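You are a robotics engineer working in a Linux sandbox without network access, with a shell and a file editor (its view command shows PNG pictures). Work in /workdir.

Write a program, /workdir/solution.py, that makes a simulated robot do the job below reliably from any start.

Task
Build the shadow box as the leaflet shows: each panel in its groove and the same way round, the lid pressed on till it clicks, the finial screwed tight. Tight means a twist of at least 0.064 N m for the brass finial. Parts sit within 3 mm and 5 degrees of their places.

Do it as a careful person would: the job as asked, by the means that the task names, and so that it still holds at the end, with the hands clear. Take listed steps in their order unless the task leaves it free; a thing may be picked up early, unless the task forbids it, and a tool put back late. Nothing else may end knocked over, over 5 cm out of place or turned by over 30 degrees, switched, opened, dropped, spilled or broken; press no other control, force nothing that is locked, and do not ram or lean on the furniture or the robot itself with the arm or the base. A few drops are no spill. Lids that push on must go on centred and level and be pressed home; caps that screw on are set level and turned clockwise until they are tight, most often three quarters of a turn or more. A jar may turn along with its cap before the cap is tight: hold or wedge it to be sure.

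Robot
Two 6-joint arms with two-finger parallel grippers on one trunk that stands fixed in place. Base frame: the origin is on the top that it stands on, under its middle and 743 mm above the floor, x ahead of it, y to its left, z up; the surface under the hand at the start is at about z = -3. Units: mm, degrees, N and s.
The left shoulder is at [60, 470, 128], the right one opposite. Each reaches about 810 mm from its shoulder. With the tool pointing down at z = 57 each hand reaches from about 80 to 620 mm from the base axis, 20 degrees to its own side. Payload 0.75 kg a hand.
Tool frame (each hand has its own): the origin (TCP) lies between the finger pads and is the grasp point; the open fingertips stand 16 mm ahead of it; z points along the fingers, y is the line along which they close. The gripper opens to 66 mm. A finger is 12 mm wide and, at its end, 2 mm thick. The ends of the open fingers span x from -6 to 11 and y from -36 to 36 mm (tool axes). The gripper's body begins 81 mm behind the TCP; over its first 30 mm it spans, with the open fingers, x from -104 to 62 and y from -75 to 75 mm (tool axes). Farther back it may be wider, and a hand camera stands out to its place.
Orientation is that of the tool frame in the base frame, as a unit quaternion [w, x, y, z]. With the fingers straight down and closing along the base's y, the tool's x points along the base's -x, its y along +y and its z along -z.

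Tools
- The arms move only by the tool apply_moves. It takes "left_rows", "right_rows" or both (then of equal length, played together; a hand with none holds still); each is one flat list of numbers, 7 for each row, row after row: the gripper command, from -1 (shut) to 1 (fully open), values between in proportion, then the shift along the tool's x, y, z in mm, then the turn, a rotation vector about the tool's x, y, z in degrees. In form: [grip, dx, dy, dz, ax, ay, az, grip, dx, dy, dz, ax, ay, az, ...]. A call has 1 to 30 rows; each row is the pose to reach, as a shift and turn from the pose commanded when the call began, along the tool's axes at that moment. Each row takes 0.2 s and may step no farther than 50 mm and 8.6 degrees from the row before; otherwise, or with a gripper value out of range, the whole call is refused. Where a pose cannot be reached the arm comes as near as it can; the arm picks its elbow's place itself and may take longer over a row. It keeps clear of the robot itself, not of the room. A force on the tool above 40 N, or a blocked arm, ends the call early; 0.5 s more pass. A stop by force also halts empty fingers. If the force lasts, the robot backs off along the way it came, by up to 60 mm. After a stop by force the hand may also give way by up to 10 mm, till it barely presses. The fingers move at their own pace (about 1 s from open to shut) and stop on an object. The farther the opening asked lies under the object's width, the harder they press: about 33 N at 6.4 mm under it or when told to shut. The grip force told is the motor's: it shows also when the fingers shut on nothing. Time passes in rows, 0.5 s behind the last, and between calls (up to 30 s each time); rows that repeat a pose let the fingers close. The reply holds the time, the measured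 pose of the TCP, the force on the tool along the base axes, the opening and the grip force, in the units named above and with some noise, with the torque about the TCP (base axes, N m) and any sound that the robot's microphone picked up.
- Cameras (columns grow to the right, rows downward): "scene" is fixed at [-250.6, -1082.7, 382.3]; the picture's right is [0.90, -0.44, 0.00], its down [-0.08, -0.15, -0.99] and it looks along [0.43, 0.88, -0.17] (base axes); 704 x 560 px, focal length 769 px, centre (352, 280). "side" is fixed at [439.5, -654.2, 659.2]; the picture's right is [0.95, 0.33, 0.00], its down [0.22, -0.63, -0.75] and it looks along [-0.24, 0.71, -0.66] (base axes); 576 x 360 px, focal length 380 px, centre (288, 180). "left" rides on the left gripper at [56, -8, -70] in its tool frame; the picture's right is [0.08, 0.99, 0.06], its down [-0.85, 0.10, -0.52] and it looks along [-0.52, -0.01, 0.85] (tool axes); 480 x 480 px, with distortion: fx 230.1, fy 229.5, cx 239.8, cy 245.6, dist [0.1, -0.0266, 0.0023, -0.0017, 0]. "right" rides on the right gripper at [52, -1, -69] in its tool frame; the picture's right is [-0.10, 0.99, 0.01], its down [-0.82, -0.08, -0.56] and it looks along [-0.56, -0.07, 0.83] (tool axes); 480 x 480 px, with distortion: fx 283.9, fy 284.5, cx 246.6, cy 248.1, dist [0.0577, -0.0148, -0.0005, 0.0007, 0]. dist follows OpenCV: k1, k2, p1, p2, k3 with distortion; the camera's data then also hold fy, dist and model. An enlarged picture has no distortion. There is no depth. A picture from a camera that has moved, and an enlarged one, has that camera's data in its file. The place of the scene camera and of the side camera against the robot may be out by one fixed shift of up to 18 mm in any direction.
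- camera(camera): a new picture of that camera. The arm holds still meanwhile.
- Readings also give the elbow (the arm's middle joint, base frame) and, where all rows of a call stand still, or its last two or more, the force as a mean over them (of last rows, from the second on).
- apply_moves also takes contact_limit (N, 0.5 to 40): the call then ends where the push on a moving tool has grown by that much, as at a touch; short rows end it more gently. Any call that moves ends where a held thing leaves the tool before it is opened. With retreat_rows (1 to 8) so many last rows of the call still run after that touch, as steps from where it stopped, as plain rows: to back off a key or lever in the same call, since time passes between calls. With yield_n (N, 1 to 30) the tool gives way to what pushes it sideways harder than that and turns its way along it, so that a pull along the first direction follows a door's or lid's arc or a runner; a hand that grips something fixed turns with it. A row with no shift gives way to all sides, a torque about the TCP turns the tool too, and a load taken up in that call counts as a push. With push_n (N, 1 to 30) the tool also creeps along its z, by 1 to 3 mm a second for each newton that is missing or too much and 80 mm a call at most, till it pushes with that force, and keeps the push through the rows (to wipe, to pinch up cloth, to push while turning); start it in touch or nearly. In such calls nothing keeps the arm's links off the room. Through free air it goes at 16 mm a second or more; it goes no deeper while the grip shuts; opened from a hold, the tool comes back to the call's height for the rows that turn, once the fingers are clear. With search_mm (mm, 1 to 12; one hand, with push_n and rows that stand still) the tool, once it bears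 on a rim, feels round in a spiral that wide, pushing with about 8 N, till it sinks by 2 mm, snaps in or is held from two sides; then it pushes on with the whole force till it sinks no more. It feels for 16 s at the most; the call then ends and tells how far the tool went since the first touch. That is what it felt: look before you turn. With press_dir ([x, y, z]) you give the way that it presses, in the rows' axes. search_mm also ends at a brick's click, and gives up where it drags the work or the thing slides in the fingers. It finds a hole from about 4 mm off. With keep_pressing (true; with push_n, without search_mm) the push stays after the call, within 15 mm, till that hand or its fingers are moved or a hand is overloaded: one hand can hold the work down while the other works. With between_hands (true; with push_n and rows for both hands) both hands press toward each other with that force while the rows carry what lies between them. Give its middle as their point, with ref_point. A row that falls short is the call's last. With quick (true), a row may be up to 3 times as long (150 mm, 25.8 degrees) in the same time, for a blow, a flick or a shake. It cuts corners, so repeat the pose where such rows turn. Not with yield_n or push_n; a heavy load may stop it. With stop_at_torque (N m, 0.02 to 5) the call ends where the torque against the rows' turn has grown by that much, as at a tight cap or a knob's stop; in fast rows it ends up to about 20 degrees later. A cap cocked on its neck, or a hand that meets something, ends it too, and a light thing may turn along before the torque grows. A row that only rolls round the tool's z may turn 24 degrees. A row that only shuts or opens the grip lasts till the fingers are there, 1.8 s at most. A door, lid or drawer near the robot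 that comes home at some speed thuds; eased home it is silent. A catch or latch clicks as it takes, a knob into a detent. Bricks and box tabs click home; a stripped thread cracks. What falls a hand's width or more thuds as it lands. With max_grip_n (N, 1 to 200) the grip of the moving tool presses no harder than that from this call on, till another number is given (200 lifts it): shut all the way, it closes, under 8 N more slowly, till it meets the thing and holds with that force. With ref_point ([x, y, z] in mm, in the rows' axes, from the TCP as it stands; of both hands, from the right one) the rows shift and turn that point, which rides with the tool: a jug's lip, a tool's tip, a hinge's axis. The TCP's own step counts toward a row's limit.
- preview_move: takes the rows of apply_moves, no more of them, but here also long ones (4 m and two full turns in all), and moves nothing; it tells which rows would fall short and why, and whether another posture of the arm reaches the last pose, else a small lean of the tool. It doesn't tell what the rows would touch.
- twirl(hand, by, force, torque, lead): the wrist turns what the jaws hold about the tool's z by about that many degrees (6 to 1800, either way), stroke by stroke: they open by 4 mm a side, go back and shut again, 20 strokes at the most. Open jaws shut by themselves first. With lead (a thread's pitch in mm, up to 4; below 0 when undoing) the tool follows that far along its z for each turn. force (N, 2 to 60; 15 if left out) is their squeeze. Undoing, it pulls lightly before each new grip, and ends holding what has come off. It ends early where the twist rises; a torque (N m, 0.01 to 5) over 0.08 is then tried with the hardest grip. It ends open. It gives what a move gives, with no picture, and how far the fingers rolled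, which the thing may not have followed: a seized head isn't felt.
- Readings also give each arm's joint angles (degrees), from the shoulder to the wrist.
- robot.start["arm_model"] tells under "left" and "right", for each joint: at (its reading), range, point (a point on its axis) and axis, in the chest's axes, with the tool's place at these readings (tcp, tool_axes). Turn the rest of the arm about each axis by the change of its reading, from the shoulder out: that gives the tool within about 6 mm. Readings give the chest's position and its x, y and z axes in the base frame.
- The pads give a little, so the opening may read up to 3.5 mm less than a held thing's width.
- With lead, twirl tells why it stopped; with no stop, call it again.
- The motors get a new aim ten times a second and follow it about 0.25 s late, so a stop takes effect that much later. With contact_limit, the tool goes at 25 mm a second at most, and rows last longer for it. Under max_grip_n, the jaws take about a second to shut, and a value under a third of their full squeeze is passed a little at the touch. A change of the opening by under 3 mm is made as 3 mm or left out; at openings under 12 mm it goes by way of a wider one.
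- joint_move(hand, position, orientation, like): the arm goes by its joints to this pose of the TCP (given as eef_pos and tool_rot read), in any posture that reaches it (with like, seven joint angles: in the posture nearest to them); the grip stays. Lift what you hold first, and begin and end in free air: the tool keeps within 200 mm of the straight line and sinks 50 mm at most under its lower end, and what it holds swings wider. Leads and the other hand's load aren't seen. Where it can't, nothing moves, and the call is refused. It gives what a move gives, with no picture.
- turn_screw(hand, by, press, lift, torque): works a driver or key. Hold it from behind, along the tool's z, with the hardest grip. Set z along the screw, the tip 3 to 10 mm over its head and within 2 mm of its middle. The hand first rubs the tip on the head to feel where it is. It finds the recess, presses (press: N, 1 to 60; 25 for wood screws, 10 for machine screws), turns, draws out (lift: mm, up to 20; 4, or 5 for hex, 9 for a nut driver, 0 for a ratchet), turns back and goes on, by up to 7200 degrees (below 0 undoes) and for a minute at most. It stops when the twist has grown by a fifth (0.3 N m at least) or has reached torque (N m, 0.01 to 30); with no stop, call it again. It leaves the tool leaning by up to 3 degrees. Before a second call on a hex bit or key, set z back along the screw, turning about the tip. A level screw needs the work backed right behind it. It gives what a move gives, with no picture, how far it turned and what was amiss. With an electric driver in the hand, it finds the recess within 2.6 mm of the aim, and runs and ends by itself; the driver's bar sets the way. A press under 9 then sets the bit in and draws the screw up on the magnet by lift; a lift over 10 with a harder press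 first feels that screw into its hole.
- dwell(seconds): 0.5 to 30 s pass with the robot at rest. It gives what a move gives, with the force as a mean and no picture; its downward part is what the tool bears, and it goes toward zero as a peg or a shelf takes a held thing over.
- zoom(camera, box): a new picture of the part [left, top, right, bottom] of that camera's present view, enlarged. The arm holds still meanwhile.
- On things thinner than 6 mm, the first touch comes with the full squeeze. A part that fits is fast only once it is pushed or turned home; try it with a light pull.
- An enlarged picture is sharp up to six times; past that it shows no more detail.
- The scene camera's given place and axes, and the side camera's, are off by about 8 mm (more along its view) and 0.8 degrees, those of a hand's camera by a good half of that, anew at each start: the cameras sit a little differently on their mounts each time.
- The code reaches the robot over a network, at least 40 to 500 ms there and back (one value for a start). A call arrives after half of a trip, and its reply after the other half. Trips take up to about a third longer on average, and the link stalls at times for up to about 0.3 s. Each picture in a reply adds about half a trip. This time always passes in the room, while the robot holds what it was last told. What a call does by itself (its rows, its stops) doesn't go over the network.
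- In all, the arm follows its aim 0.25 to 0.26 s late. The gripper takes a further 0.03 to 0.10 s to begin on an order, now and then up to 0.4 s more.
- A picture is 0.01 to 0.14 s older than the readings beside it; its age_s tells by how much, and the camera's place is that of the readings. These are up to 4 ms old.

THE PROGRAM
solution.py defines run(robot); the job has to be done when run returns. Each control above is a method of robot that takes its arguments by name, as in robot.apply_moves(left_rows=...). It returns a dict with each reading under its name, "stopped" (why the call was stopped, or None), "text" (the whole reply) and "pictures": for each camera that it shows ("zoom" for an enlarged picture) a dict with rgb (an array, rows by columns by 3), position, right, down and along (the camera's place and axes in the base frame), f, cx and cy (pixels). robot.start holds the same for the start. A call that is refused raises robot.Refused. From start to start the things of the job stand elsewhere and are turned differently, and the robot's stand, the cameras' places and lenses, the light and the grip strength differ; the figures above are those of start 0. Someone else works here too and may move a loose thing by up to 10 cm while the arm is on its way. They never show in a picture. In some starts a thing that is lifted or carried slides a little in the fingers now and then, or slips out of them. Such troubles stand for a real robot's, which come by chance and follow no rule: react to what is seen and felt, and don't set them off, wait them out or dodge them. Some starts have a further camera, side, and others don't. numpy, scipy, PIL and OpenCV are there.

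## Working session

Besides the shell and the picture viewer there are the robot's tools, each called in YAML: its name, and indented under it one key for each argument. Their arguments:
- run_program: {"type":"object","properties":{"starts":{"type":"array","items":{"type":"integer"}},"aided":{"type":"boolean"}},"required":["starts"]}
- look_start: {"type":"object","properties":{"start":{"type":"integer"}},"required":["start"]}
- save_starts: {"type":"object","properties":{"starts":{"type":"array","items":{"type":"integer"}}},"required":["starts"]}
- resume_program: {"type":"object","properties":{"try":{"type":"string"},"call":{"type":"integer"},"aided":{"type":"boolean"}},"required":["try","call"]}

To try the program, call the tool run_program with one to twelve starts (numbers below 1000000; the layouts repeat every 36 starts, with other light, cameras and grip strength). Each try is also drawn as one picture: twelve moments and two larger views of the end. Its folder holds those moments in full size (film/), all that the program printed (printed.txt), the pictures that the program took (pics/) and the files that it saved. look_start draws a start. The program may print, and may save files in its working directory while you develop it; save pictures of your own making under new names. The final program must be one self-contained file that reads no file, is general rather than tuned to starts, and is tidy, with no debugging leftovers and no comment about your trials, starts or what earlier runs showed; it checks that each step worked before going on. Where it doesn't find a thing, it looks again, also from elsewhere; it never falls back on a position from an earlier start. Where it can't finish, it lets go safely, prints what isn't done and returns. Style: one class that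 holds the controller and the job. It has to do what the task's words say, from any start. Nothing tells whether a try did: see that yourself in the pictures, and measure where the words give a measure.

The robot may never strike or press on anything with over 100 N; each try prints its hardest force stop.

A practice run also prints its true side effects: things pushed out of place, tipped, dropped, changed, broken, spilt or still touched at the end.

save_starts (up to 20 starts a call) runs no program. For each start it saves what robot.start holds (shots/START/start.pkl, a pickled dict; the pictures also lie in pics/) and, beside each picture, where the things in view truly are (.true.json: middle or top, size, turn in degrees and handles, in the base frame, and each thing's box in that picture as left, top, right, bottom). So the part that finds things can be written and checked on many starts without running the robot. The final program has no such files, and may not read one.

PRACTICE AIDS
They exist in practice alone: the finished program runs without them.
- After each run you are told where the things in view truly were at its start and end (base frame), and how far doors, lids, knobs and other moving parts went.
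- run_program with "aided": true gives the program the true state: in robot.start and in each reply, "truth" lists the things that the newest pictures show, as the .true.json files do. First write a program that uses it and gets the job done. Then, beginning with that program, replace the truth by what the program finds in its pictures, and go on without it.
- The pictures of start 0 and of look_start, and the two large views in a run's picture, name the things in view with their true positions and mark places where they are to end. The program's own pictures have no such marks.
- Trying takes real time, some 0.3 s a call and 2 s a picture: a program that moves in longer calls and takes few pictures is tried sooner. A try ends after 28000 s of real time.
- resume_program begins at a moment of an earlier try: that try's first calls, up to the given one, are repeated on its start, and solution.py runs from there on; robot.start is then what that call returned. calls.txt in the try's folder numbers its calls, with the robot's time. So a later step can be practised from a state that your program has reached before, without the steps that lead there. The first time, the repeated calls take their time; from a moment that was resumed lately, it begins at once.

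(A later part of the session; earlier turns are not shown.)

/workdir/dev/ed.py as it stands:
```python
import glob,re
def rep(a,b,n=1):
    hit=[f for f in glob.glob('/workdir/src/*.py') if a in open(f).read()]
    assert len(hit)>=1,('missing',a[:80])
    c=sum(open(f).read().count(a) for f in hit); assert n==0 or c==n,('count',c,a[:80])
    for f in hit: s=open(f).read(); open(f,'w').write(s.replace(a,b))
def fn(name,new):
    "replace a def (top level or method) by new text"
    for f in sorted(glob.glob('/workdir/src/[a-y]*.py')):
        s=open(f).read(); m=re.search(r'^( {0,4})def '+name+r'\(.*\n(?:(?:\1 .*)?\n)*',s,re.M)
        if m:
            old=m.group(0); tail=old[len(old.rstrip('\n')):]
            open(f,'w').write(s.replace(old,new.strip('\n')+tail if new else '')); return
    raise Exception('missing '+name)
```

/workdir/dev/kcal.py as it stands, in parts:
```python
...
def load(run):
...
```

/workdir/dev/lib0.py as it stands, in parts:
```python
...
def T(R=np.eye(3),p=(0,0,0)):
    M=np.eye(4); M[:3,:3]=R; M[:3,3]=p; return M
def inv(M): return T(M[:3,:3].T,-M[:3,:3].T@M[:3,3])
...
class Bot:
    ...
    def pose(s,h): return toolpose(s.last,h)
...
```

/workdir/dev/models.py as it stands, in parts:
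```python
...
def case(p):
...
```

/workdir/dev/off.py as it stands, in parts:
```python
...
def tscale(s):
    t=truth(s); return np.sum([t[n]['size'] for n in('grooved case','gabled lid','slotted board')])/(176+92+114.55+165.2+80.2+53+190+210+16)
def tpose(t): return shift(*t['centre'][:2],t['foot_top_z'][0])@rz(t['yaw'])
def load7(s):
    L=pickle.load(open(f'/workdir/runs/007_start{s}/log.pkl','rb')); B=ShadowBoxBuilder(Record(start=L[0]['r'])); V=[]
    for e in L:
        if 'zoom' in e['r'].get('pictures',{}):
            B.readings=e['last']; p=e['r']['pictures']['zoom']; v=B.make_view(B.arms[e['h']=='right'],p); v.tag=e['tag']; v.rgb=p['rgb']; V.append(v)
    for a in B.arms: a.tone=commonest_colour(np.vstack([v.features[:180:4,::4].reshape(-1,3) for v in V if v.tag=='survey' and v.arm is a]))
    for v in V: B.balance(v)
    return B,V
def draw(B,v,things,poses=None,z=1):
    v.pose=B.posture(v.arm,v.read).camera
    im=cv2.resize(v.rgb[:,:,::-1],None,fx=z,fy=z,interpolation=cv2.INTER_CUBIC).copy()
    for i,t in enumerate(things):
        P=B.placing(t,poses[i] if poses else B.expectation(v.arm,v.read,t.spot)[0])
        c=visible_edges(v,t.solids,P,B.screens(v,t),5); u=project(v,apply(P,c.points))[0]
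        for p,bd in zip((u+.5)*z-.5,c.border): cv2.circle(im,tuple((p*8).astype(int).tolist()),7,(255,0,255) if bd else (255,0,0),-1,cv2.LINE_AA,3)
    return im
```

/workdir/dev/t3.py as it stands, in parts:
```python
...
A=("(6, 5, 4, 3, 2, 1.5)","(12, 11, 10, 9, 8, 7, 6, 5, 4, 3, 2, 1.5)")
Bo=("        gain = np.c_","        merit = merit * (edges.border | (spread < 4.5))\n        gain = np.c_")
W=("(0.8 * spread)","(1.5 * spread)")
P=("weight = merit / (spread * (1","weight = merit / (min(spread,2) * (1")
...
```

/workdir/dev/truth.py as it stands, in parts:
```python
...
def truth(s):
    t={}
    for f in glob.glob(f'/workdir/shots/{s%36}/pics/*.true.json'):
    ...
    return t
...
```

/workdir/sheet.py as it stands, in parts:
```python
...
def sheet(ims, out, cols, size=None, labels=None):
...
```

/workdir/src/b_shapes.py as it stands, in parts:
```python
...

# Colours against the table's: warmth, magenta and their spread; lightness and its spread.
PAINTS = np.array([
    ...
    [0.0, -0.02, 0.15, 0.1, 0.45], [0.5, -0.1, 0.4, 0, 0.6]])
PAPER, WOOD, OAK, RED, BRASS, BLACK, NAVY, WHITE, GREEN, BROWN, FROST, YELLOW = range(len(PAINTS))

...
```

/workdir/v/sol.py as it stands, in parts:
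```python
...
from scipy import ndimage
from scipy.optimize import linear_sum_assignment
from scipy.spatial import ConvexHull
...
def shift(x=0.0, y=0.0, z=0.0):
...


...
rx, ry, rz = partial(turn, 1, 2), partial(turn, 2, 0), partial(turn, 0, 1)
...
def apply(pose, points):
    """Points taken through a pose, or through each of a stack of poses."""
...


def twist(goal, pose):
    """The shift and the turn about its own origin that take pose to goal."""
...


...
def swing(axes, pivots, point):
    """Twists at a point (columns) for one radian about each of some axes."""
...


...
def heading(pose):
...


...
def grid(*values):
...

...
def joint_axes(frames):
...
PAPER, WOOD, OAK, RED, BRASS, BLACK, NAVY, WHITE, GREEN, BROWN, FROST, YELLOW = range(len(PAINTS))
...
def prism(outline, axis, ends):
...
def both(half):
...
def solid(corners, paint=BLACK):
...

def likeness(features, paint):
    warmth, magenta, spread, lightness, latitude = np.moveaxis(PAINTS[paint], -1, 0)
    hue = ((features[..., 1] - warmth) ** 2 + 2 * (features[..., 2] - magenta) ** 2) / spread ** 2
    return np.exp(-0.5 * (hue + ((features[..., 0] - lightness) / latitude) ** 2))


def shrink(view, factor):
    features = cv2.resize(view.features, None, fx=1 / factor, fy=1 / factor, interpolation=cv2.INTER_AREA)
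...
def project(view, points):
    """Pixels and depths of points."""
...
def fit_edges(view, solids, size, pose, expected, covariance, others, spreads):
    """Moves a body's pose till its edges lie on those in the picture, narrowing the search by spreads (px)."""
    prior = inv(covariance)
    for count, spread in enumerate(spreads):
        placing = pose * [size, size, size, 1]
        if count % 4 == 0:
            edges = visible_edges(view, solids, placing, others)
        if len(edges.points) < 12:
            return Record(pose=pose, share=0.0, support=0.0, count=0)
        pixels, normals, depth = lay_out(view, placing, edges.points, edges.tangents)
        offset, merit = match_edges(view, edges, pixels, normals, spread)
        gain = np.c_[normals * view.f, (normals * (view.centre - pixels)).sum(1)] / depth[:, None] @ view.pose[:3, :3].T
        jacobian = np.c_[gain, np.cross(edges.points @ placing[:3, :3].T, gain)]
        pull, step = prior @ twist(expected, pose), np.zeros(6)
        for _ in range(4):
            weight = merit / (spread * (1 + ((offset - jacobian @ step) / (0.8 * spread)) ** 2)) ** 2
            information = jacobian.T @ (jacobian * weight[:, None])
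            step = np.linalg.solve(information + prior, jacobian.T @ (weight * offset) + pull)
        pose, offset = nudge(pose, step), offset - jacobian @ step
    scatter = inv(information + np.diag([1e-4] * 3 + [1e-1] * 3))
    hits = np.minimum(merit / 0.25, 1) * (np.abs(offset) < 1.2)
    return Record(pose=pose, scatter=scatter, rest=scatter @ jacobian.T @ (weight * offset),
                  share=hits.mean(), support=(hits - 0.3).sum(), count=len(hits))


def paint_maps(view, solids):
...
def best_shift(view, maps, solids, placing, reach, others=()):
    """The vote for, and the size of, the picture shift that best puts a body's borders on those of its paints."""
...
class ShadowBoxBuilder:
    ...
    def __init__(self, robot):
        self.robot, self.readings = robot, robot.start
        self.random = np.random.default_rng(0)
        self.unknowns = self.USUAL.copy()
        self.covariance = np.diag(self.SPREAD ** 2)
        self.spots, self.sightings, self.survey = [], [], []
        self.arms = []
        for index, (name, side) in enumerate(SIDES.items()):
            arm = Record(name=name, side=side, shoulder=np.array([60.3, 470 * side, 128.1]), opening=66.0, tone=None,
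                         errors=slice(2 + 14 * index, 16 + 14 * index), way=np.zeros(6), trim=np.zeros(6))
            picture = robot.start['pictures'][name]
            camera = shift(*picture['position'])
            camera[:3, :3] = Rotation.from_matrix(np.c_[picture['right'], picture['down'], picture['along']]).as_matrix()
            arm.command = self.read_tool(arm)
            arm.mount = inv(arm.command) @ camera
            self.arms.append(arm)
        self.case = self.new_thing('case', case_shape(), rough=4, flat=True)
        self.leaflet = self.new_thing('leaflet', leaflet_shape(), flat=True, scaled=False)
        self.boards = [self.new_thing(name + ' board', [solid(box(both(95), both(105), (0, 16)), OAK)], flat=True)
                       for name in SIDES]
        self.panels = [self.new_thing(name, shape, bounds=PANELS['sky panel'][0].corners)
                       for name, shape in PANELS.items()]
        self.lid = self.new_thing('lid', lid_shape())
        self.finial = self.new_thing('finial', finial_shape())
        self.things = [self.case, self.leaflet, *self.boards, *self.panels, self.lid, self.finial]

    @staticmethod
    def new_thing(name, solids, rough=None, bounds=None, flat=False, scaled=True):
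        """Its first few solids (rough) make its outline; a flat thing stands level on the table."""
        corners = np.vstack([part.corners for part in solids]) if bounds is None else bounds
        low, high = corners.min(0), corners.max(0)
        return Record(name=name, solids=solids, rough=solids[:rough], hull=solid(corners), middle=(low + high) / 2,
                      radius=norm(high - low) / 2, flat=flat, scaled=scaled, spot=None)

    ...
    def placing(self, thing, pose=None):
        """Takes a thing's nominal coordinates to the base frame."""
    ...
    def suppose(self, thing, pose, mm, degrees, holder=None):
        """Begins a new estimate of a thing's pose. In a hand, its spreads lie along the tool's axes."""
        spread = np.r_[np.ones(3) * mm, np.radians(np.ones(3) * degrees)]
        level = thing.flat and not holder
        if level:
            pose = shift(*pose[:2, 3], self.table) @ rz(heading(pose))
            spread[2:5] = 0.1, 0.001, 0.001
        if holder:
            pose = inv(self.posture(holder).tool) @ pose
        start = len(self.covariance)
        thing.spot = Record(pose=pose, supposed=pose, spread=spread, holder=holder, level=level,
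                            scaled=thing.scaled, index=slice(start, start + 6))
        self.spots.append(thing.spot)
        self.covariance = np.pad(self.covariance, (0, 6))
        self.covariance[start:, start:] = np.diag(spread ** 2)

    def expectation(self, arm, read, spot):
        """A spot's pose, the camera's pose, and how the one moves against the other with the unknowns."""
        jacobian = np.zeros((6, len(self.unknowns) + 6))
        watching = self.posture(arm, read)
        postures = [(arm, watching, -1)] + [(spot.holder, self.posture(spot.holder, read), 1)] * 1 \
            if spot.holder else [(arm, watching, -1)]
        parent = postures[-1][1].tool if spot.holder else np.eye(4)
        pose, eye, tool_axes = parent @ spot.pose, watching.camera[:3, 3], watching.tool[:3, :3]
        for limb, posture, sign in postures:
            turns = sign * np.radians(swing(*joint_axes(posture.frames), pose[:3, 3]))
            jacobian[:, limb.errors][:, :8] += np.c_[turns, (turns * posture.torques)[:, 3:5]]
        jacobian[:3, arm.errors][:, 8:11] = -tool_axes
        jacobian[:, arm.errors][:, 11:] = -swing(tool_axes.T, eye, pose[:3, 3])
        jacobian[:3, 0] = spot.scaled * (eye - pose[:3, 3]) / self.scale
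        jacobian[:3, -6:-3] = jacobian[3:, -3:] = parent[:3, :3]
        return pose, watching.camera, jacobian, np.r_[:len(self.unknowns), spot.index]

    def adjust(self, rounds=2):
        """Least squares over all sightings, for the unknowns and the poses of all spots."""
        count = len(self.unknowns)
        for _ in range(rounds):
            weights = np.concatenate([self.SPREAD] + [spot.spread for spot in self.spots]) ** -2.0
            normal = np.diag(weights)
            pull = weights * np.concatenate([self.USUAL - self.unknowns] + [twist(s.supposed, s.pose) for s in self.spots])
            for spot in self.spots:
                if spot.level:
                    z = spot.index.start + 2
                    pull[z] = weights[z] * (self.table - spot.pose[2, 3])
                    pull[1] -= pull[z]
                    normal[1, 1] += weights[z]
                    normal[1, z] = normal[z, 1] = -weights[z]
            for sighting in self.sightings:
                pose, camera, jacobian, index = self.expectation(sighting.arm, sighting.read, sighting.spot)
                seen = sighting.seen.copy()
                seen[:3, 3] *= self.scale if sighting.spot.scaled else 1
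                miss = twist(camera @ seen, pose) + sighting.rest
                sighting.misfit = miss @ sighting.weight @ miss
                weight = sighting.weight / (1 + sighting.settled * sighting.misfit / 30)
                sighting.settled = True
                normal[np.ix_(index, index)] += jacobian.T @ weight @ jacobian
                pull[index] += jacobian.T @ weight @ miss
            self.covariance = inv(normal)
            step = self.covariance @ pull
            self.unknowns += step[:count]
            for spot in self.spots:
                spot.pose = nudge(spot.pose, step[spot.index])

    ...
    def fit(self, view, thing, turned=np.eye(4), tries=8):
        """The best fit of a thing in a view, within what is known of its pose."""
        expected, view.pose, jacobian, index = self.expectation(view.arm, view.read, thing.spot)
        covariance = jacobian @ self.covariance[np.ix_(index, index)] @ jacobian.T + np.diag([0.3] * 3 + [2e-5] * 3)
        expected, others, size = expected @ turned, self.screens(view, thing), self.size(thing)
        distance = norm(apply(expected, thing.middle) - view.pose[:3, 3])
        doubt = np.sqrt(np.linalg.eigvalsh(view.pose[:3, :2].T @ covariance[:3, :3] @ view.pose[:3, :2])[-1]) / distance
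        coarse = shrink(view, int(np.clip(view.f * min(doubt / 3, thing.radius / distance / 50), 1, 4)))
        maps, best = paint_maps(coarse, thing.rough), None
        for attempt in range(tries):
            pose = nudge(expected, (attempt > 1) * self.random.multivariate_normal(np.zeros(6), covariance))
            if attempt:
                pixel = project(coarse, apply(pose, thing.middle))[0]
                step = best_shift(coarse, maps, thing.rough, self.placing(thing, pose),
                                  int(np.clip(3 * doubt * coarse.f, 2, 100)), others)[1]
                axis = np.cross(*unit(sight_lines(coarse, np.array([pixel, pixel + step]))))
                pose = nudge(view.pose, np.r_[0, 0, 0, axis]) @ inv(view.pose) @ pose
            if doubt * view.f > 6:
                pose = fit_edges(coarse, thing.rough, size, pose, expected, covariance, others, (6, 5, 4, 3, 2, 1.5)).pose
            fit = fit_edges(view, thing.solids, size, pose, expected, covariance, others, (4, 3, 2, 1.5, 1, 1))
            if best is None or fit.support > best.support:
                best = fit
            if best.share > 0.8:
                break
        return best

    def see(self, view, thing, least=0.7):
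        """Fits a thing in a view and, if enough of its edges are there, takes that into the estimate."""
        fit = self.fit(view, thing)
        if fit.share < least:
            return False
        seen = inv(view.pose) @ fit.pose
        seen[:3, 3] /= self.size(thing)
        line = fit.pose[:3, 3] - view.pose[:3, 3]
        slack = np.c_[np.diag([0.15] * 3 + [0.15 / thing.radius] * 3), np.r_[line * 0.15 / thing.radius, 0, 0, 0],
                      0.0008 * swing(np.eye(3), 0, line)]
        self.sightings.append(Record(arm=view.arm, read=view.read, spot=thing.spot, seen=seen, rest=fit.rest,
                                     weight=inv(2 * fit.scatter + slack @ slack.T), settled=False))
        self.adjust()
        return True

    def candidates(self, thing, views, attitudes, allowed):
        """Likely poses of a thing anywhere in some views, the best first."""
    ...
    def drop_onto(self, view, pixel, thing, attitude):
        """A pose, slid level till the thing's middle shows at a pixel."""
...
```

View /workdir/v/a.jpg

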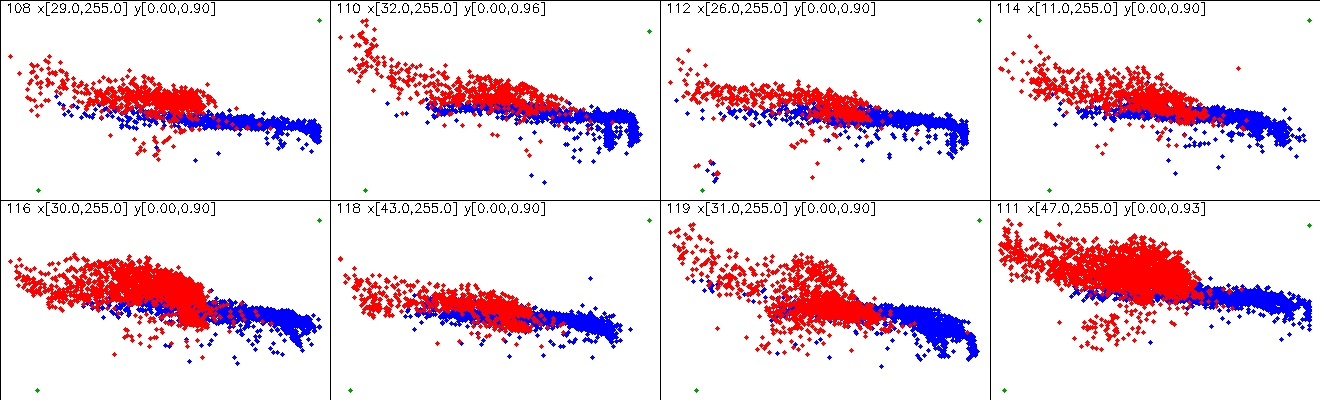

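```bash
cd /workdir && python - <<'E'
import sys,re; sys.path[:0]=['dev']
from ed import *
s=open('src/b_shapes.py').read()
a=s.index("# Colours against"); b=s.index("PAPER, WOOD")
s=s[:a]+'''# Colours against the table's: warmth, its fall with lightness, magenta, their spread; lightness, its spread.
PAINTS = np.array([
    [0.13, 0.0, 0.0, 0.09, 0.2, 0.3],
    [0.41, 0.25, -0.045, 0.15, 0.0, 1.5],
    [0.66, 0.2, 0.0, 0.18, 0.0, 1.5],
    [0.9, 0.0, 0.42, 0.3, 0.0, 9.0],
    [1.25, 0.0, -0.32, 0.35, 0.0, 9.0],
    [0.1, 0.0, 0.0, 0.3, -1.3, 0.45],
    [-0.48, 0.0, 0.08, 0.25, -0.9, 0.7],
    [0.15, 0.3, -0.02, 0.14, 0.0, 0.7],
    [0.05, 0.0, -0.3, 0.2, -0.8, 0.7],
    [0.55, 0.3, 0.0, 0.2, -0.9, 0.45],
    [0.0, 0.0, -0.02, 0.15, 0.1, 0.45],
    [0.5, 0.0, -0.1, 0.4, 0.0, 0.6]])
'''+s[b:]
open('src/b_shapes.py','w').write(s)
fn('likeness','''
def likeness(features, paint):
    warmth, fall, magenta, spread, lightness, latitude = np.moveaxis(PAINTS[paint], -1, 0)
    light, warm, pink = np.moveaxis(features, -1, 0)
    hue = ((warm + fall * light - warmth) ** 2 + 2 * (pink - magenta) ** 2) / spread ** 2
    return np.exp(-0.5 * (hue + ((light - lightness) / latitude) ** 2))
''')
rep("        gain = np.c_","        merit = merit * (edges.border | (spread < 4.5))\n        gain = np.c_")
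rep("(6, 5, 4, 3, 2, 1.5)","(9, 7, 6, 5, 4, 3, 2)")
E
cat > dev/t1.py <<'E'
from off import *
def cal(s,pr=True):
    B,V=load7(s); t=truth(s); t0=time.time()
    S=[v for v in V if v.tag=='survey']
    F=B.candidates(B.case,[S[2],S[5]],rz(np.arange(0,360,15)),lambda x,y:80<x<480 and abs(y)<200)
    C=tpose(t['grooved case']); t1=time.time()
    B.suppose(B.case,F[0].pose,20,4)
    sc=[sum(B.fit(v,B.case,rz(a),4).support for v in S) for a in(0,180)]
    B.suppose(B.case,F[0].pose@rz(180*np.argmax(sc)),30,6)
    sh=[B.see(v,B.case) for v in [S[i] for i in(2,5,1,4)]+[v for v in V if v.tag=='case_z']]
    B.adjust(3)
    if pr: print(s,np.round(sc),''.join('.x'[not x] for x in sh),'scale',round(B.scale/tscale(s),4),twist(B.case.spot.pose,C)*[1,1,1,57,57,57],np.array([x.misfit for x in B.sightings]).round(),'t',round(t1-t0,1),round(time.time()-t1,1))
    return B,V,S,t
if __name__=='__main__':
  ims=[]
  for s in range(108,120):
    B,V,S,t=cal(s); pickle.dump((B.unknowns,B.covariance,B.spots,B.sightings,B.arms,B.case.spot),open(f'v/cal{s}.pkl','wb'))
    v=[v for v in V if v.tag=='leaf'][0]; B.suppose(B.leaflet,tpose(t['shadow box leaflet'])@shift(y=-96.5),1,1)
    ims.append(draw(B,v,[B.leaflet]))
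    X,Z=np.meshgrid(np.arange(-240,240,1.),np.arange(280,-20,-1.)); u=project(v,apply(B.leaflet.spot.pose,np.dstack([X,Z*135/265,Z])))[0]
    ims[-1]=np.vstack([ims[-1][:300],cv2.remap(v.rgb,u.astype(np.float32),None,1)[:,:,::-1]])
  sheet(ims[:3],'v/a.jpg',3)
E
cat >> dev/off.py <<'E'
def loadcal(s):
    B,V=load7(s); B.unknowns,B.covariance,B.spots,B.sightings,B.arms,B.case.spot=pickle.load(open(f'/workdir/v/cal{s}.pkl','rb'))
    for v in V: v.arm=B.arms[v.arm.name=='right']
    return B,V,[v for v in V if v.tag=='survey'],truth(s)
E
export OMP_NUM_THREADS=1; python dev/t1.py
```

```text
108 [990. 616.] .................. scale 0.998 [ 2.12 -0.88 -0.47  0.03  0.05  0.64] [1. 3. 0. 2. 1. 1. 1. 2. 1. 1. 0. 2. 1. 2. 1. 1. 1. 1.] t 1.9 1.3
109 [904. 668.] .................. scale 1.0042 [ 1.    0.53 -1.28 -0.02  0.12  0.22] [50.  1.  8.  6.  4.  2.  5.  1.  6.  2.  9.  0.  0.  3.  4.  2.  3.  1.] t 1.7 1.3
110 [860. 592.] .................. scale 0.9989 [ 0.83 -1.1   3.11 -0.01 -0.03 -0.26] [2. 4. 1. 1. 2. 3. 4. 2. 2. 1. 1. 3. 0. 1. 1. 2. 1. 2.] t 2.1 1.5
111 [981. 517.] .................. scale 1.0007 [ 3.09  3.62  3.9  -0.02 -0.11  0.3 ] [4. 1. 2. 1. 0. 1. 1. 1. 2. 3. 2. 0. 2. 4. 2. 2. 3. 2.] t 2.4 1.5
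112 [851. 641.] ....x............. scale 1.0018 [ 0.01  0.43  2.66 -0.    0.03 -0.17] [58.  2. 35.  2.  5.  5.  0.  4.  1.  5.  4.  3.  3.  1.  4.  4.  3.] t 2.0 1.9
113 [990. 614.] .................. scale 1.0006 [ 1.14  0.45  0.83  0.01 -0.04 -0.28] [4. 1. 1. 6. 2. 4. 2. 2. 4. 2. 4. 2. 1. 2. 2. 1. 1. 1.] t 2.0 1.3
114 [878. 574.] x.x............... scale 0.9965 [ 2.12  1.3   2.34 -0.03 -0.03 -0.3 ] [1. 0. 1. 1. 2. 1. 4. 2. 2. 1. 2. 2. 1. 1. 8. 2.] t 2.3 1.8
115 [885. 629.] .................. scale 0.9989 [ 3.01 -1.54  1.89 -0.03 -0.   -1.02] [1. 1. 0. 1. 1. 1. 1. 1. 1. 2. 1. 2. 0. 0. 2. 3. 1. 3.] t 2.1 1.3
116 [1091.  616.] .................. scale 1.0044 [ 9.78  2.36  0.49 -0.03  0.04 -0.01] [4. 1. 1. 1. 2. 5. 1. 1. 3. 2. 4. 2. 4. 1. 0. 2. 2. 2.] t 1.8 1.4
117 [761. 568.] .................. scale 0.9962 [-1.85 -2.83  2.42  0.03 -0.07 -0.42] [2. 3. 3. 1. 3. 2. 3. 5. 2. 1. 1. 1. 2. 2. 3. 1. 2. 1.] t 1.5 1.3
118 [948. 544.] .................. scale 1.0013 [-2.39 -1.09 -2.12 -0.02  0.03 -0.41] [1. 1. 3. 2. 3. 1. 1. 2. 2. 2. 2. 1. 1. 0. 2. 1. 3. 2.] t 2.2 1.9
119 [928. 472.] .................. scale 1.0052 [ 2.34  2.76 -3.87  0.03  0.14  0.15] [1. 4. 2. 1. 4. 5. 1. 2. 2. 6. 2. 3. 1. 7. 7. 6. 6. 2.] t 2.6 1.8
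```

View /workdir/v/a.jpg

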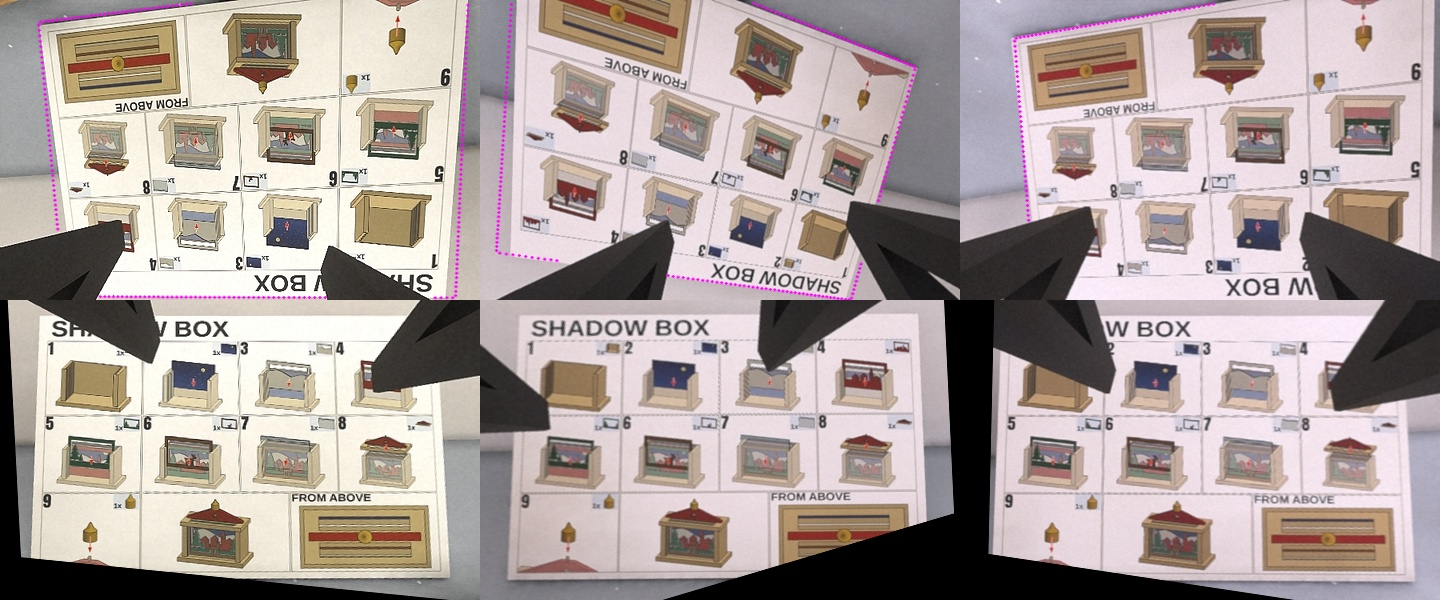

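```bash
cd /workdir && python - <<'E'
import sys,re; sys.path[:0]=['dev']
from ed import *
fn('leaflet_shape','''
def leaflet_shape():
    """Origin under the middle of its front edge; it leans toward +y. The plan view is printed low on the right."""
    plan = prism([(z * 135 / 265 - y, z) for z in (10, 75) for y in (0, 0.2)], 0, (60, 190))
    return [solid(prism([(0, 0), (135, 265), (193, 0)], 0, both(210)), PAPER), solid(plan, OAK)]
''')
E
cat > dev/t2.py <<'E'
from off import *
ims=[]
def rpt(n,F,C,t0,m=180): 
    print('  ',n,[(int(f.support),int(f.share*100),int(norm(twist(f.pose,C)[:2])),int((heading(f.pose)-heading(C)+m/2)%m-m/2)) for f in F[:5]],round(time.time()-t0,1))
for s in range(108+6*int(sys.argv[1]),114+6*int(sys.argv[1])):
    B,V,S,t=loadcal(s); print(s)
    t0=time.time(); F=B.candidates(B.leaflet,[S[2],S[5]],rz(np.arange(-114,-65,8)),lambda x,y:260<x<600 and abs(y)<260)
    rpt('leaf',F,tpose(t['shadow box leaflet'])@shift(y=-96.5),t0); B.suppose(B.leaflet,F[0].pose,10,3)
    for i,b in enumerate(B.boards):
        t0=time.time(); F=B.candidates(b,S[3*i:3*i+2],rz(np.arange(0,180,10)),lambda x,y:0<x<550 and 80<y*(1-2*i)<500)
        rpt('board',F,[tpose(t[n]) for n in('slotted board','panel board') if t[n]['centre'][1]*(1-2*i)>0][0],t0)
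    t0=time.time(); F=B.candidates(B.lid,[S[i] for i in(0,1,3,4)],shift(z=14)@rz(np.arange(0,180,12)),lambda x,y:-50<x<550 and abs(y)<500)
    rpt('lid',F,tpose(t['gabled lid']),t0)
E
export OMP_NUM_THREADS=1; python dev/t2.py 0 > v/o0 & python dev/t2.py 1 > v/o1; wait; cat v/o0 v/o1
```

```text
108
   leaf [(91, 96, 6, 1), (70, 84, 45, 0), (66, 81, 71, 0), (54, 95, 6, 0), (33, 49, 70, 0)] 0.6
   board [(102, 97, 1, 0), (85, 98, 1, 0), (80, 90, 18, 89), (71, 83, 9, 89), (54, 73, 11, 89)] 0.9
   board [(68, 96, 11, 89), (50, 71, 10, 89), (45, 73, 2, 0), (35, 65, 64, -89), (34, 63, 27, 0)] 0.7
   lid [(138, 95, 2, 0), (131, 89, 2, 0), (99, 71, 21, 0), (69, 61, 20, 0), (50, 87, 3, 0)] 0.7
109
   leaf [(98, 99, 6, 1), (84, 78, 5, 0), (62, 75, 68, 0), (7, 36, 152, 14), (5, 33, 240, -3)] 0.7
   board [(68, 82, 23, 0), (64, 99, 1, 0), (63, 98, 1, 0), (62, 98, 1, 0), (60, 84, 13, -89)] 1.0
   board [(68, 79, 3, 0), (61, 83, 3, 0), (53, 76, 17, -89), (53, 76, 16, -89), (46, 74, 59, -87)] 0.8
   lid [(176, 84, 4, 0), (176, 84, 4, 0), (145, 91, 5, 0), (144, 91, 5, 0), (116, 68, 18, 0)] 1.5
110
   leaf [(166, 95, 3, 0), (128, 98, 6, 0), (126, 98, 7, 0), (48, 53, 38, 0), (42, 53, 57, 0)] 0.5
   board [(77, 100, 1, 0), (74, 99, 1, 0), (59, 66, 34, -89), (57, 92, 10, 89), (57, 65, 34, -89)] 0.9
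   board [(94, 95, 1, 0), (71, 97, 2, 0), (66, 79, 11, -89), (63, 78, 24, -89), (62, 78, 24, -89)] 0.7
   lid [(146, 83, 1, 0), (146, 83, 1, 0), (113, 87, 3, 0), (113, 87, 2, 0), (88, 82, 10, -2)] 1.0
111
   leaf [(47, 81, 65, 0), (44, 67, 93, 1), (39, 100, 6, 0), (38, 100, 9, 0), (35, 66, 2, 1)] 0.6
   board [(88, 91, 4, 0), (87, 91, 4, 0), (85, 96, 18, -89), (80, 97, 0, 0), (75, 94, 16, -89)] 1.1
   board [(76, 69, 4, 0), (70, 81, 4, 0), (66, 67, 14, 89), (65, 80, 14, -89), (62, 63, 8, 89)] 1.2
   lid [(222, 98, 8, 0), (221, 99, 8, 0), (202, 96, 7, 0), (86, 87, 5, 0), (41, 43, 597, -23)] 1.4
112
   leaf [(69, 89, 23, -1), (69, 96, 1, 0), (66, 96, 3, 0), (55, 84, 24, 0), (4, 34, 91, -26)] 0.5
   board [(94, 99, 0, 0), (83, 99, 2, 0), (83, 99, 2, 0), (68, 82, 19, -89), (58, 77, 18, 89)] 0.9
   board [(60, 87, 13, 89), (58, 86, 13, 89), (54, 64, 22, 0), (52, 79, 0, 0), (50, 62, 13, -89)] 0.8
   lid [(168, 82, 2, 0), (115, 98, 2, 0), (72, 53, 31, 0), (70, 55, 47, 0), (62, 54, 46, 0)] 1.4
113
   leaf [(98, 97, 8, 0), (76, 93, 17, 0), (74, 93, 5, 0), (40, 52, 27, 0), (17, 44, 91, 0)] 0.6
   board [(100, 97, 2, 0), (59, 60, 34, 0), (55, 64, 42, 0), (47, 61, 55, -89), (41, 63, 24, 0)] 0.9
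   board [(75, 91, 8, 89), (74, 90, 8, 89), (66, 76, 44, 88), (51, 65, 45, 88), (50, 64, 22, 0)] 0.9
   lid [(209, 91, 1, 0), (175, 92, 1, 0), (174, 91, 1, 0), (130, 84, 1, 0), (127, 66, 8, 0)] 1.8
114
   leaf [(144, 94, 8, 1), (135, 88, 12, 0), (82, 72, 58, 1), (72, 82, 61, 0), (60, 87, 4, 0)] 0.6
   board [(96, 99, 1, 0), (80, 98, 2, 0), (78, 97, 14, 89), (78, 97, 14, 89), (59, 72, 11, 89)] 0.9
   board [(90, 95, 4, 0), (83, 94, 3, 0), (51, 70, 11, 89), (49, 67, 20, 0), (48, 66, 16, 89)] 0.7
   lid [(168, 86, 3, 0), (150, 90, 4, 0), (121, 88, 2, 0), (89, 79, 3, 1), (71, 55, 30, 0)] 1.5
115
   leaf [(115, 95, 6, 0), (115, 99, 16, -1), (114, 94, 6, 0), (114, 99, 17, -1), (113, 99, 17, -1)] 0.6
   board [(96, 99, 4, 0), (96, 99, 4, 0), (82, 98, 5, 0), (78, 93, 11, 89), (78, 93, 11, 89)] 1.1
   board [(80, 82, 0, -1), (78, 93, 16, 89), (63, 81, 0, 0), (55, 65, 15, 88), (54, 72, 54, 88)] 0.8
   lid [(208, 95, 1, 0), (196, 95, 1, 0), (169, 80, 1, 0), (113, 62, 16, -2), (108, 68, 19, 0)] 1.7
116
   leaf [(106, 78, 9, 0), (35, 50, 20, 9), (19, 43, 180, 0), (15, 38, 30, 9), (10, 35, 120, -4)] 0.5
   board [(107, 98, 12, 0), (79, 100, 11, 0), (71, 69, 53, -89), (59, 84, 6, 89), (50, 64, 8, 89)] 0.8
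   board [(107, 99, 10, 0), (75, 99, 8, 0), (68, 93, 19, 89), (67, 74, 23, 89), (67, 74, 23, 89)] 1.1
   lid [(179, 75, 10, 0), (175, 75, 10, 0), (173, 74, 10, 0), (113, 76, 10, 0), (110, 58, 4, 0)] 1.8
117
   leaf [(8, 37, 160, -2), (8, 42, 188, -19), (-3, 23, 148, 0), (-3, 26, 132, -1), (-4, 23, 135, -8)] 0.5
   board [(65, 93, 2, 89), (56, 71, 4, 0), (56, 91, 7, -1), (49, 75, 22, 88), (40, 76, 31, -1)] 0.9
   board [(78, 87, 15, 89), (78, 87, 15, 89), (78, 87, 15, 89), (73, 74, 5, 0), (59, 89, 16, 89)] 0.9
   lid [(165, 96, 2, 0), (164, 99, 2, 0), (104, 79, 25, 0), (102, 71, 18, 0), (68, 64, 19, 0)] 1.5
118
   leaf [(161, 88, 3, 0), (94, 71, 48, -1), (92, 64, 25, 0), (88, 77, 128, 0), (83, 72, 96, 0)] 0.8
   board [(98, 99, 1, 0), (82, 99, 1, 0), (76, 87, 16, 89), (49, 67, 17, 89), (46, 68, 44, 89)] 0.9
   board [(68, 84, 21, 89), (68, 84, 21, 89), (68, 72, 8, 0), (57, 64, 11, 89), (54, 72, 9, 0)] 0.9
   lid [(189, 93, 5, 0), (168, 93, 5, 0), (110, 62, 15, 0), (84, 65, 48, 0), (81, 87, 3, 0)] 1.4
119
   leaf [(131, 92, 8, 0), (130, 92, 5, 0), (130, 92, 8, 0), (97, 87, 6, 0), (71, 85, 165, 0)] 0.7
   board [(86, 99, 26, 89), (86, 99, 26, 89), (86, 99, 4, 0), (80, 99, 5, 0), (75, 94, 16, 89)] 1.0
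   board [(82, 89, 2, 0), (67, 82, 2, 0), (59, 75, 14, 89), (59, 75, 15, 89), (48, 65, 16, 89)] 1.2
   lid [(275, 88, 2, 0), (123, 87, 2, 0), (113, 57, 56, 0), (107, 54, 21, 0), (106, 54, 33, 0)] 1.5
```

```bash
cd /workdir && python - <<'E'
import sys,re; sys.path[:0]=['dev']
from ed import *
rep('''        start = len(self.covariance)
        thing.spot = Record(pose=pose, supposed=pose, spread=spread, holder=holder, level=level,
                            scaled=thing.scaled, index=slice(start, start + 6))
        self.spots.append(thing.spot)
        self.covariance = np.pad(self.covariance, (0, 6))
        self.covariance[start:, start:] = np.diag(spread ** 2)
''','''        thing.spot = Record(pose=pose, supposed=pose, spread=spread, holder=holder, level=level,
                            scaled=thing.scaled, index=None)
''')
fn('expectation','''
    def expectation(self, arm, read, spot):
        """A spot's pose, the camera's pose, and how the one moves against the other with the unknowns."""
        watching = self.posture(arm, read)
        postures, parent = [(arm, watching, -1)], np.eye(4)
        if spot.holder:
            postures.append((spot.holder, self.posture(spot.holder, read), 1))
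            parent = postures[1][1].tool
        pose, eye, tool_axes = parent @ spot.pose, watching.camera[:3, 3], watching.tool[:3, :3]
        jacobian = np.zeros((6, len(self.unknowns) + 6))
        for limb, posture, sign in postures:
            turns = sign * np.radians(swing(*joint_axes(posture.frames), pose[:3, 3]))
            jacobian[:, limb.errors][:, :8] += np.c_[turns, (turns * posture.torques)[:, 3:5]]
        jacobian[:3, arm.errors][:, 8:11] = -tool_axes
        jacobian[:, arm.errors][:, 11:] = -swing(tool_axes.T, eye, pose[:3, 3])
        jacobian[:3, 0] = spot.scaled * (eye - pose[:3, 3]) / self.scale
        jacobian[:3, -6:-3] = jacobian[3:, -3:] = parent[:3, :3]
        return pose, watching.camera, jacobian

    def uncertainty(self, spot):
        """The covariance of the unknowns and of one spot."""
        count = len(self.unknowns)
        if spot.index is None:
            return block_diag(self.covariance[:count, :count], np.diag(spot.spread ** 2))
        index = np.r_[:count, spot.index]
        return self.covariance[np.ix_(index, index)]
''')
rep("from scipy.optimize","from scipy.linalg import block_diag\nfrom scipy.optimize")
rep("pose, camera, jacobian, index = self.expectation(sighting.arm, sighting.read, sighting.spot)\n                seen = sighting.seen.copy()","pose, camera, jacobian = self.expectation(sighting.arm, sighting.read, sighting.spot)\n                index, seen = np.r_[:count, sighting.spot.index], sighting.seen.copy()")
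rep("expected, view.pose, jacobian, index =","expected, view.pose, jacobian =")
rep("jacobian @ self.covariance[np.ix_(index, index)] @ jacobian.T","jacobian @ self.uncertainty(thing.spot) @ jacobian.T")
rep("            if best.share > 0.8:","            if best.share > 0.8 or not best.count:")
rep('''        seen = inv(view.pose) @ fit.pose
''','''        if thing.spot.index is None:
            thing.spot.index = slice(len(self.covariance), len(self.covariance) + 6)
            self.spots.append(thing.spot)
        seen = inv(view.pose) @ fit.pose
''')
fn('candidates','''
    def locate(self, thing, views, attitudes, allowed):
        """Seeks a thing in some views, wherever allowed(x, y) holds. Tells whether it was found."""
        thing.spot, voted = None, []
        for view in views:
            view.pose = self.posture(view.arm, view.read).camera
            maps = paint_maps(view, thing.rough)
            pixels = np.c_[tuple(grid(*[np.arange(16, len(view.features), 32)] * 2))]
            pixels = pixels[ndimage.maximum_filter(maps[thing.rough[0].paint], 32)[tuple(pixels.T[::-1])] > 0.5]
            for attitude, pixel in itertools.product(shift(z=self.table) @ attitudes, pixels):
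                pose = self.drop_onto(view, pixel, thing, attitude)
                if allowed(*pose[:2, 3]):
                    vote, step = best_shift(view, maps, thing.rough, self.placing(thing, pose), 20)
                    voted.append((vote, self.drop_onto(view, pixel + step, thing, attitude), view))
        tried, scored, lever = [], [], np.repeat([1, thing.radius], 3)
        for _, pose, view in sorted(voted, key=lambda entry: -entry[0]):
            if len(tried) < 8 and all(norm(twist(pose, old) * lever) > 0.4 * thing.radius for old in tried):
                tried.append(pose)
                self.suppose(thing, pose, 0.1 * thing.radius, 6 + 150 / thing.radius)
                fit = self.fit(view, thing, tries=3)
                self.suppose(thing, fit.pose, 0.03 * thing.radius, 2)
                if fit.share > 0.5:
                    scored += [(sum(self.fit(v, thing, rz(yaw), 3).support for v in views), fit.pose @ rz(yaw))
                               for yaw in thing.mistakable]
        if scored:
            self.suppose(thing, max(scored, key=lambda entry: entry[0])[1], 0.1 * thing.radius, 5)
            if sum(self.see(view, thing) for view in sorted(views, key=lambda v: -self.fit(v, thing, tries=2).support)):
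                return True
        thing.spot = None
        return False
''')
rep("flat=False, scaled=True):","flat=False, scaled=True, mistakable=(0,)):")
rep("flat=flat, scaled=scaled, spot=None","flat=flat, scaled=scaled, mistakable=mistakable, spot=None")
rep("rough=4, flat=True)","rough=4, flat=True, mistakable=(0, 180))")
rep("OAK)], flat=True)","OAK)], flat=True,\n                                      mistakable=(0, 90))")
E
cat > dev/t2.py <<'E'
from off import *
ims=[]
def rpt(ok,th,C,t0,m=180): 
    print(th.name[-5:],ok and (twist(th.spot.pose,C)[:3].round().astype(int).tolist(),round((heading(th.spot.pose)-heading(C)+m/2)%m-m/2),[int(x.misfit) for x in B.sightings if x.spot is th.spot]),round(time.time()-t0,1),end=' | ')
for s in range(108+6*int(sys.argv[1]),114+6*int(sys.argv[1])):
    B,V=load7(s); S=[v for v in V if v.tag=='survey']; t=truth(s); print(s,end=' ')
    t0=time.time(); rpt(B.locate(B.case,S,rz(np.arange(0,360,15)),lambda x,y:80<x<480 and abs(y)<200),B.case,tpose(t['grooved case']),t0,360)
    for v in V:
        if v.tag=='case_z': B.see(v,B.case)
    t0=time.time(); F=B.locate(B.leaflet,S,rz(np.arange(-114,-65,8)),lambda x,y:260<x<600 and abs(y)<260)
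    rpt(F,B.leaflet,tpose(t['shadow box leaflet'])@shift(y=-96.5),t0)
    t0=time.time(); F=B.locate(B.lid,S,shift(z=14)@rz(np.arange(0,180,12)),lambda x,y:-50<x<550 and abs(y)<500)
    rpt(F,B.lid,tpose(t['gabled lid']),t0)
    for i,b in enumerate(B.boards):
        t0=time.time(); F=B.locate(b,S[3*i:3*i+3],rz(np.arange(0,180,10)),lambda x,y:0<x<550 and 80<y*(1-2*i)<500)
        rpt(F,b,[tpose(t[n]) for n in('slotted board','panel board') if t[n]['centre'][1]*(1-2*i)>0][0],t0)
    print(); B.robot=None; pickle.dump(B.__dict__,open(f'v/cal{s}.pkl','wb'))
E
cat >> dev/off.py <<'E'
def loadcal(s):
    B,V=load7(s); D=pickle.load(open(f'/workdir/v/cal{s}.pkl','rb'))
    for k in 'unknowns covariance spots sightings arms'.split(): setattr(B,k,D[k])
    for a,b in zip(B.things,D['things']): a.spot=b.spot
    for v in V: v.arm=B.arms[v.arm.name=='right']
    return B,V,[v for v in V if v.tag=='survey'],truth(s)
E
export OMP_NUM_THREADS=1; python dev/t2.py 0 > v/o0 & python dev/t2.py 1 > v/o1; wait; cat v/o0 v/o1
```

```text
108 case ([0, 2, -1], 1, [1, 0, 0, 0, 0, 0]) 7.6 | aflet ([3, 0, 0], 0, [1, 1, 0, 1, 0]) 2.5 | lid ([3, 0, -3], 0, [0, 0, 0, 0, 0]) 2.1 | board ([1, 0, 0], 0, [1, 1, 0]) 2.3 | board ([2, 0, 0], 0, [1, 0]) 1.8 | 
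109 case ([-2, -2, -3], 0, [1, 1, 3, 2, 1, 6]) 6.4 | aflet ([3, 0, -1], 1, [7, 2, 1, 6, 0]) 2.5 | lid ([5, 0, 5], 0, [4, 3, 8, 1, 1]) 3.4 | board ([0, 1, -1], 0, [1, 1]) 2.2 | board ([3, 0, -1], 0, [14, 2, 3]) 2.2 | 
110 case ([6, -2, 4], 0, [0, 0, 0, 1, 0, 1]) 8.8 | aflet ([1, -2, 3], 0, [3, 1, 0, 0, 1]) 2.1 | lid ([-2, 0, 1], -1, [0, 0, 0, 0, 1]) 2.9 | board ([2, 0, 3], 0, [0, 0]) 1.5 | board ([-1, -1, 3], 0, [1, 0, 1]) 1.9 | 
111 case ([-1, 4, 6], 0, [0, 0, 0, 0, 0, 0]) 9.0 | aflet ([5, 4, 4], 0, [1, 1, 0, 0]) 1.8 | lid ([6, 6, 12], 0, [1, 0, 0, 0]) 3.0 | board ([3, 4, 4], 1, [1, 0]) 2.0 | board ([3, 3, 4], 0, [0, 0, 0]) 2.4 | 
112 case ([3, 0, -1], 0, [0, 1, 1, 0, 1, 0]) 7.8 | aflet ([-2, 0, 4], 0, [1, 1, 0, 1, 0]) 2.0 | lid ([0, 2, 10], 0, [1, 0, 0, 0, 0]) 2.9 | board ([-3, 0, 4], 0, [0, 0, 0]) 2.0 | board ([-3, 1, 4], 0, [0]) 1.9 | 
113 case ([4, 0, 0], -1, [0, 1, 0, 0, 0, 1]) 9.8 | aflet ([2, -2, 1], 0, [2, 2, 1, 1, 3]) 1.9 | lid ([-1, 1, -3], 0, [2, 1, 0, 1, 1, 0]) 3.2 | board ([3, 0, 1], 0, [0, 0]) 1.7 | board ([-20, 11, 1], 0, [0, 0, 0]) 1.9 | 
114 case ([6, -8, 3], -1, [0, 0, 0]) 9.0 | aflet ([2, 3, 2], 0, [2, 1, 0, 2, 1]) 2.0 | lid ([2, 2, 1], 1, [1, 0, 0, 3, 0, 0]) 4.1 | board ([1, 2, 2], 0, [1, 1, 0]) 2.2 | board ([3, 2, 2], 0, [0, 0, 0]) 1.3 | 
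115 case ([7, -3, 4], -1, [0, 0, 0, 1, 0, 2]) 7.9 | aflet ([3, -4, 2], 0, [4, 1, 1, 3, 2, 1]) 2.3 | lid ([-1, 1, 1], -1, [1, 0, 0, 0, 2]) 4.7 | board ([5, -1, 2], 0, [3, 4]) 1.9 | board ([0, -1, 2], -1, [0, 0]) 2.1 | 
116 case ([7, 8, 3], 0, [0, 0, 0, 1, 0, 1]) 9.1 | aflet ([10, 1, 1], 0, [6, 1, 0, 1, 0]) 2.1 | lid ([10, 3, -3], 0, [0, 0, 0, 1, 1, 0]) 3.6 | board ([10, 3, 1], 0, [2, 1, 0]) 2.2 | board ([9, 1, 1], 0, [2, 3]) 2.1 | 
117 case ([-1, 2, 2], 0, [0, 0, 1, 0, 1, 0]) 6.4 | aflet False 1.1 | lid ([-3, 0, 12], 0, [0, 0, 0, 1, 0]) 2.7 | board ([-1, -4, 3], -1, [1, 0]) 1.7 | board ([-5, -3, 3], -1, [0, 0, 0]) 1.8 | 
118 case ([0, -7, 1], -1, [0, 2, 0, 2, 0, 0]) 8.9 | aflet ([-1, -3, -1], 0, [3, 3, 1, 0, 0]) 3.0 | lid ([-4, -2, -2], 0, [0, 0, 1, 0, 0]) 3.7 | board ([0, -2, -1], -1, [0, 0, 0]) 2.0 | board ([-9, -2, -1], -1, [0, 1, 1]) 2.4 | 
119 case ([7, 0, -4], 0, [1, 0, 0, 0, 0, 0]) 8.7 | aflet ([4, 1, -3], 0, [4, 1, 1, 1]) 2.8 | lid ([2, 2, -4], 0, [0, 0, 2, 0, 0]) 3.2 | board ([4, 4, -3], -1, [2, 2, 0]) 1.8 | board ([2, 2, -3], 0, [2, 1, 0]) 2.1 | 
```

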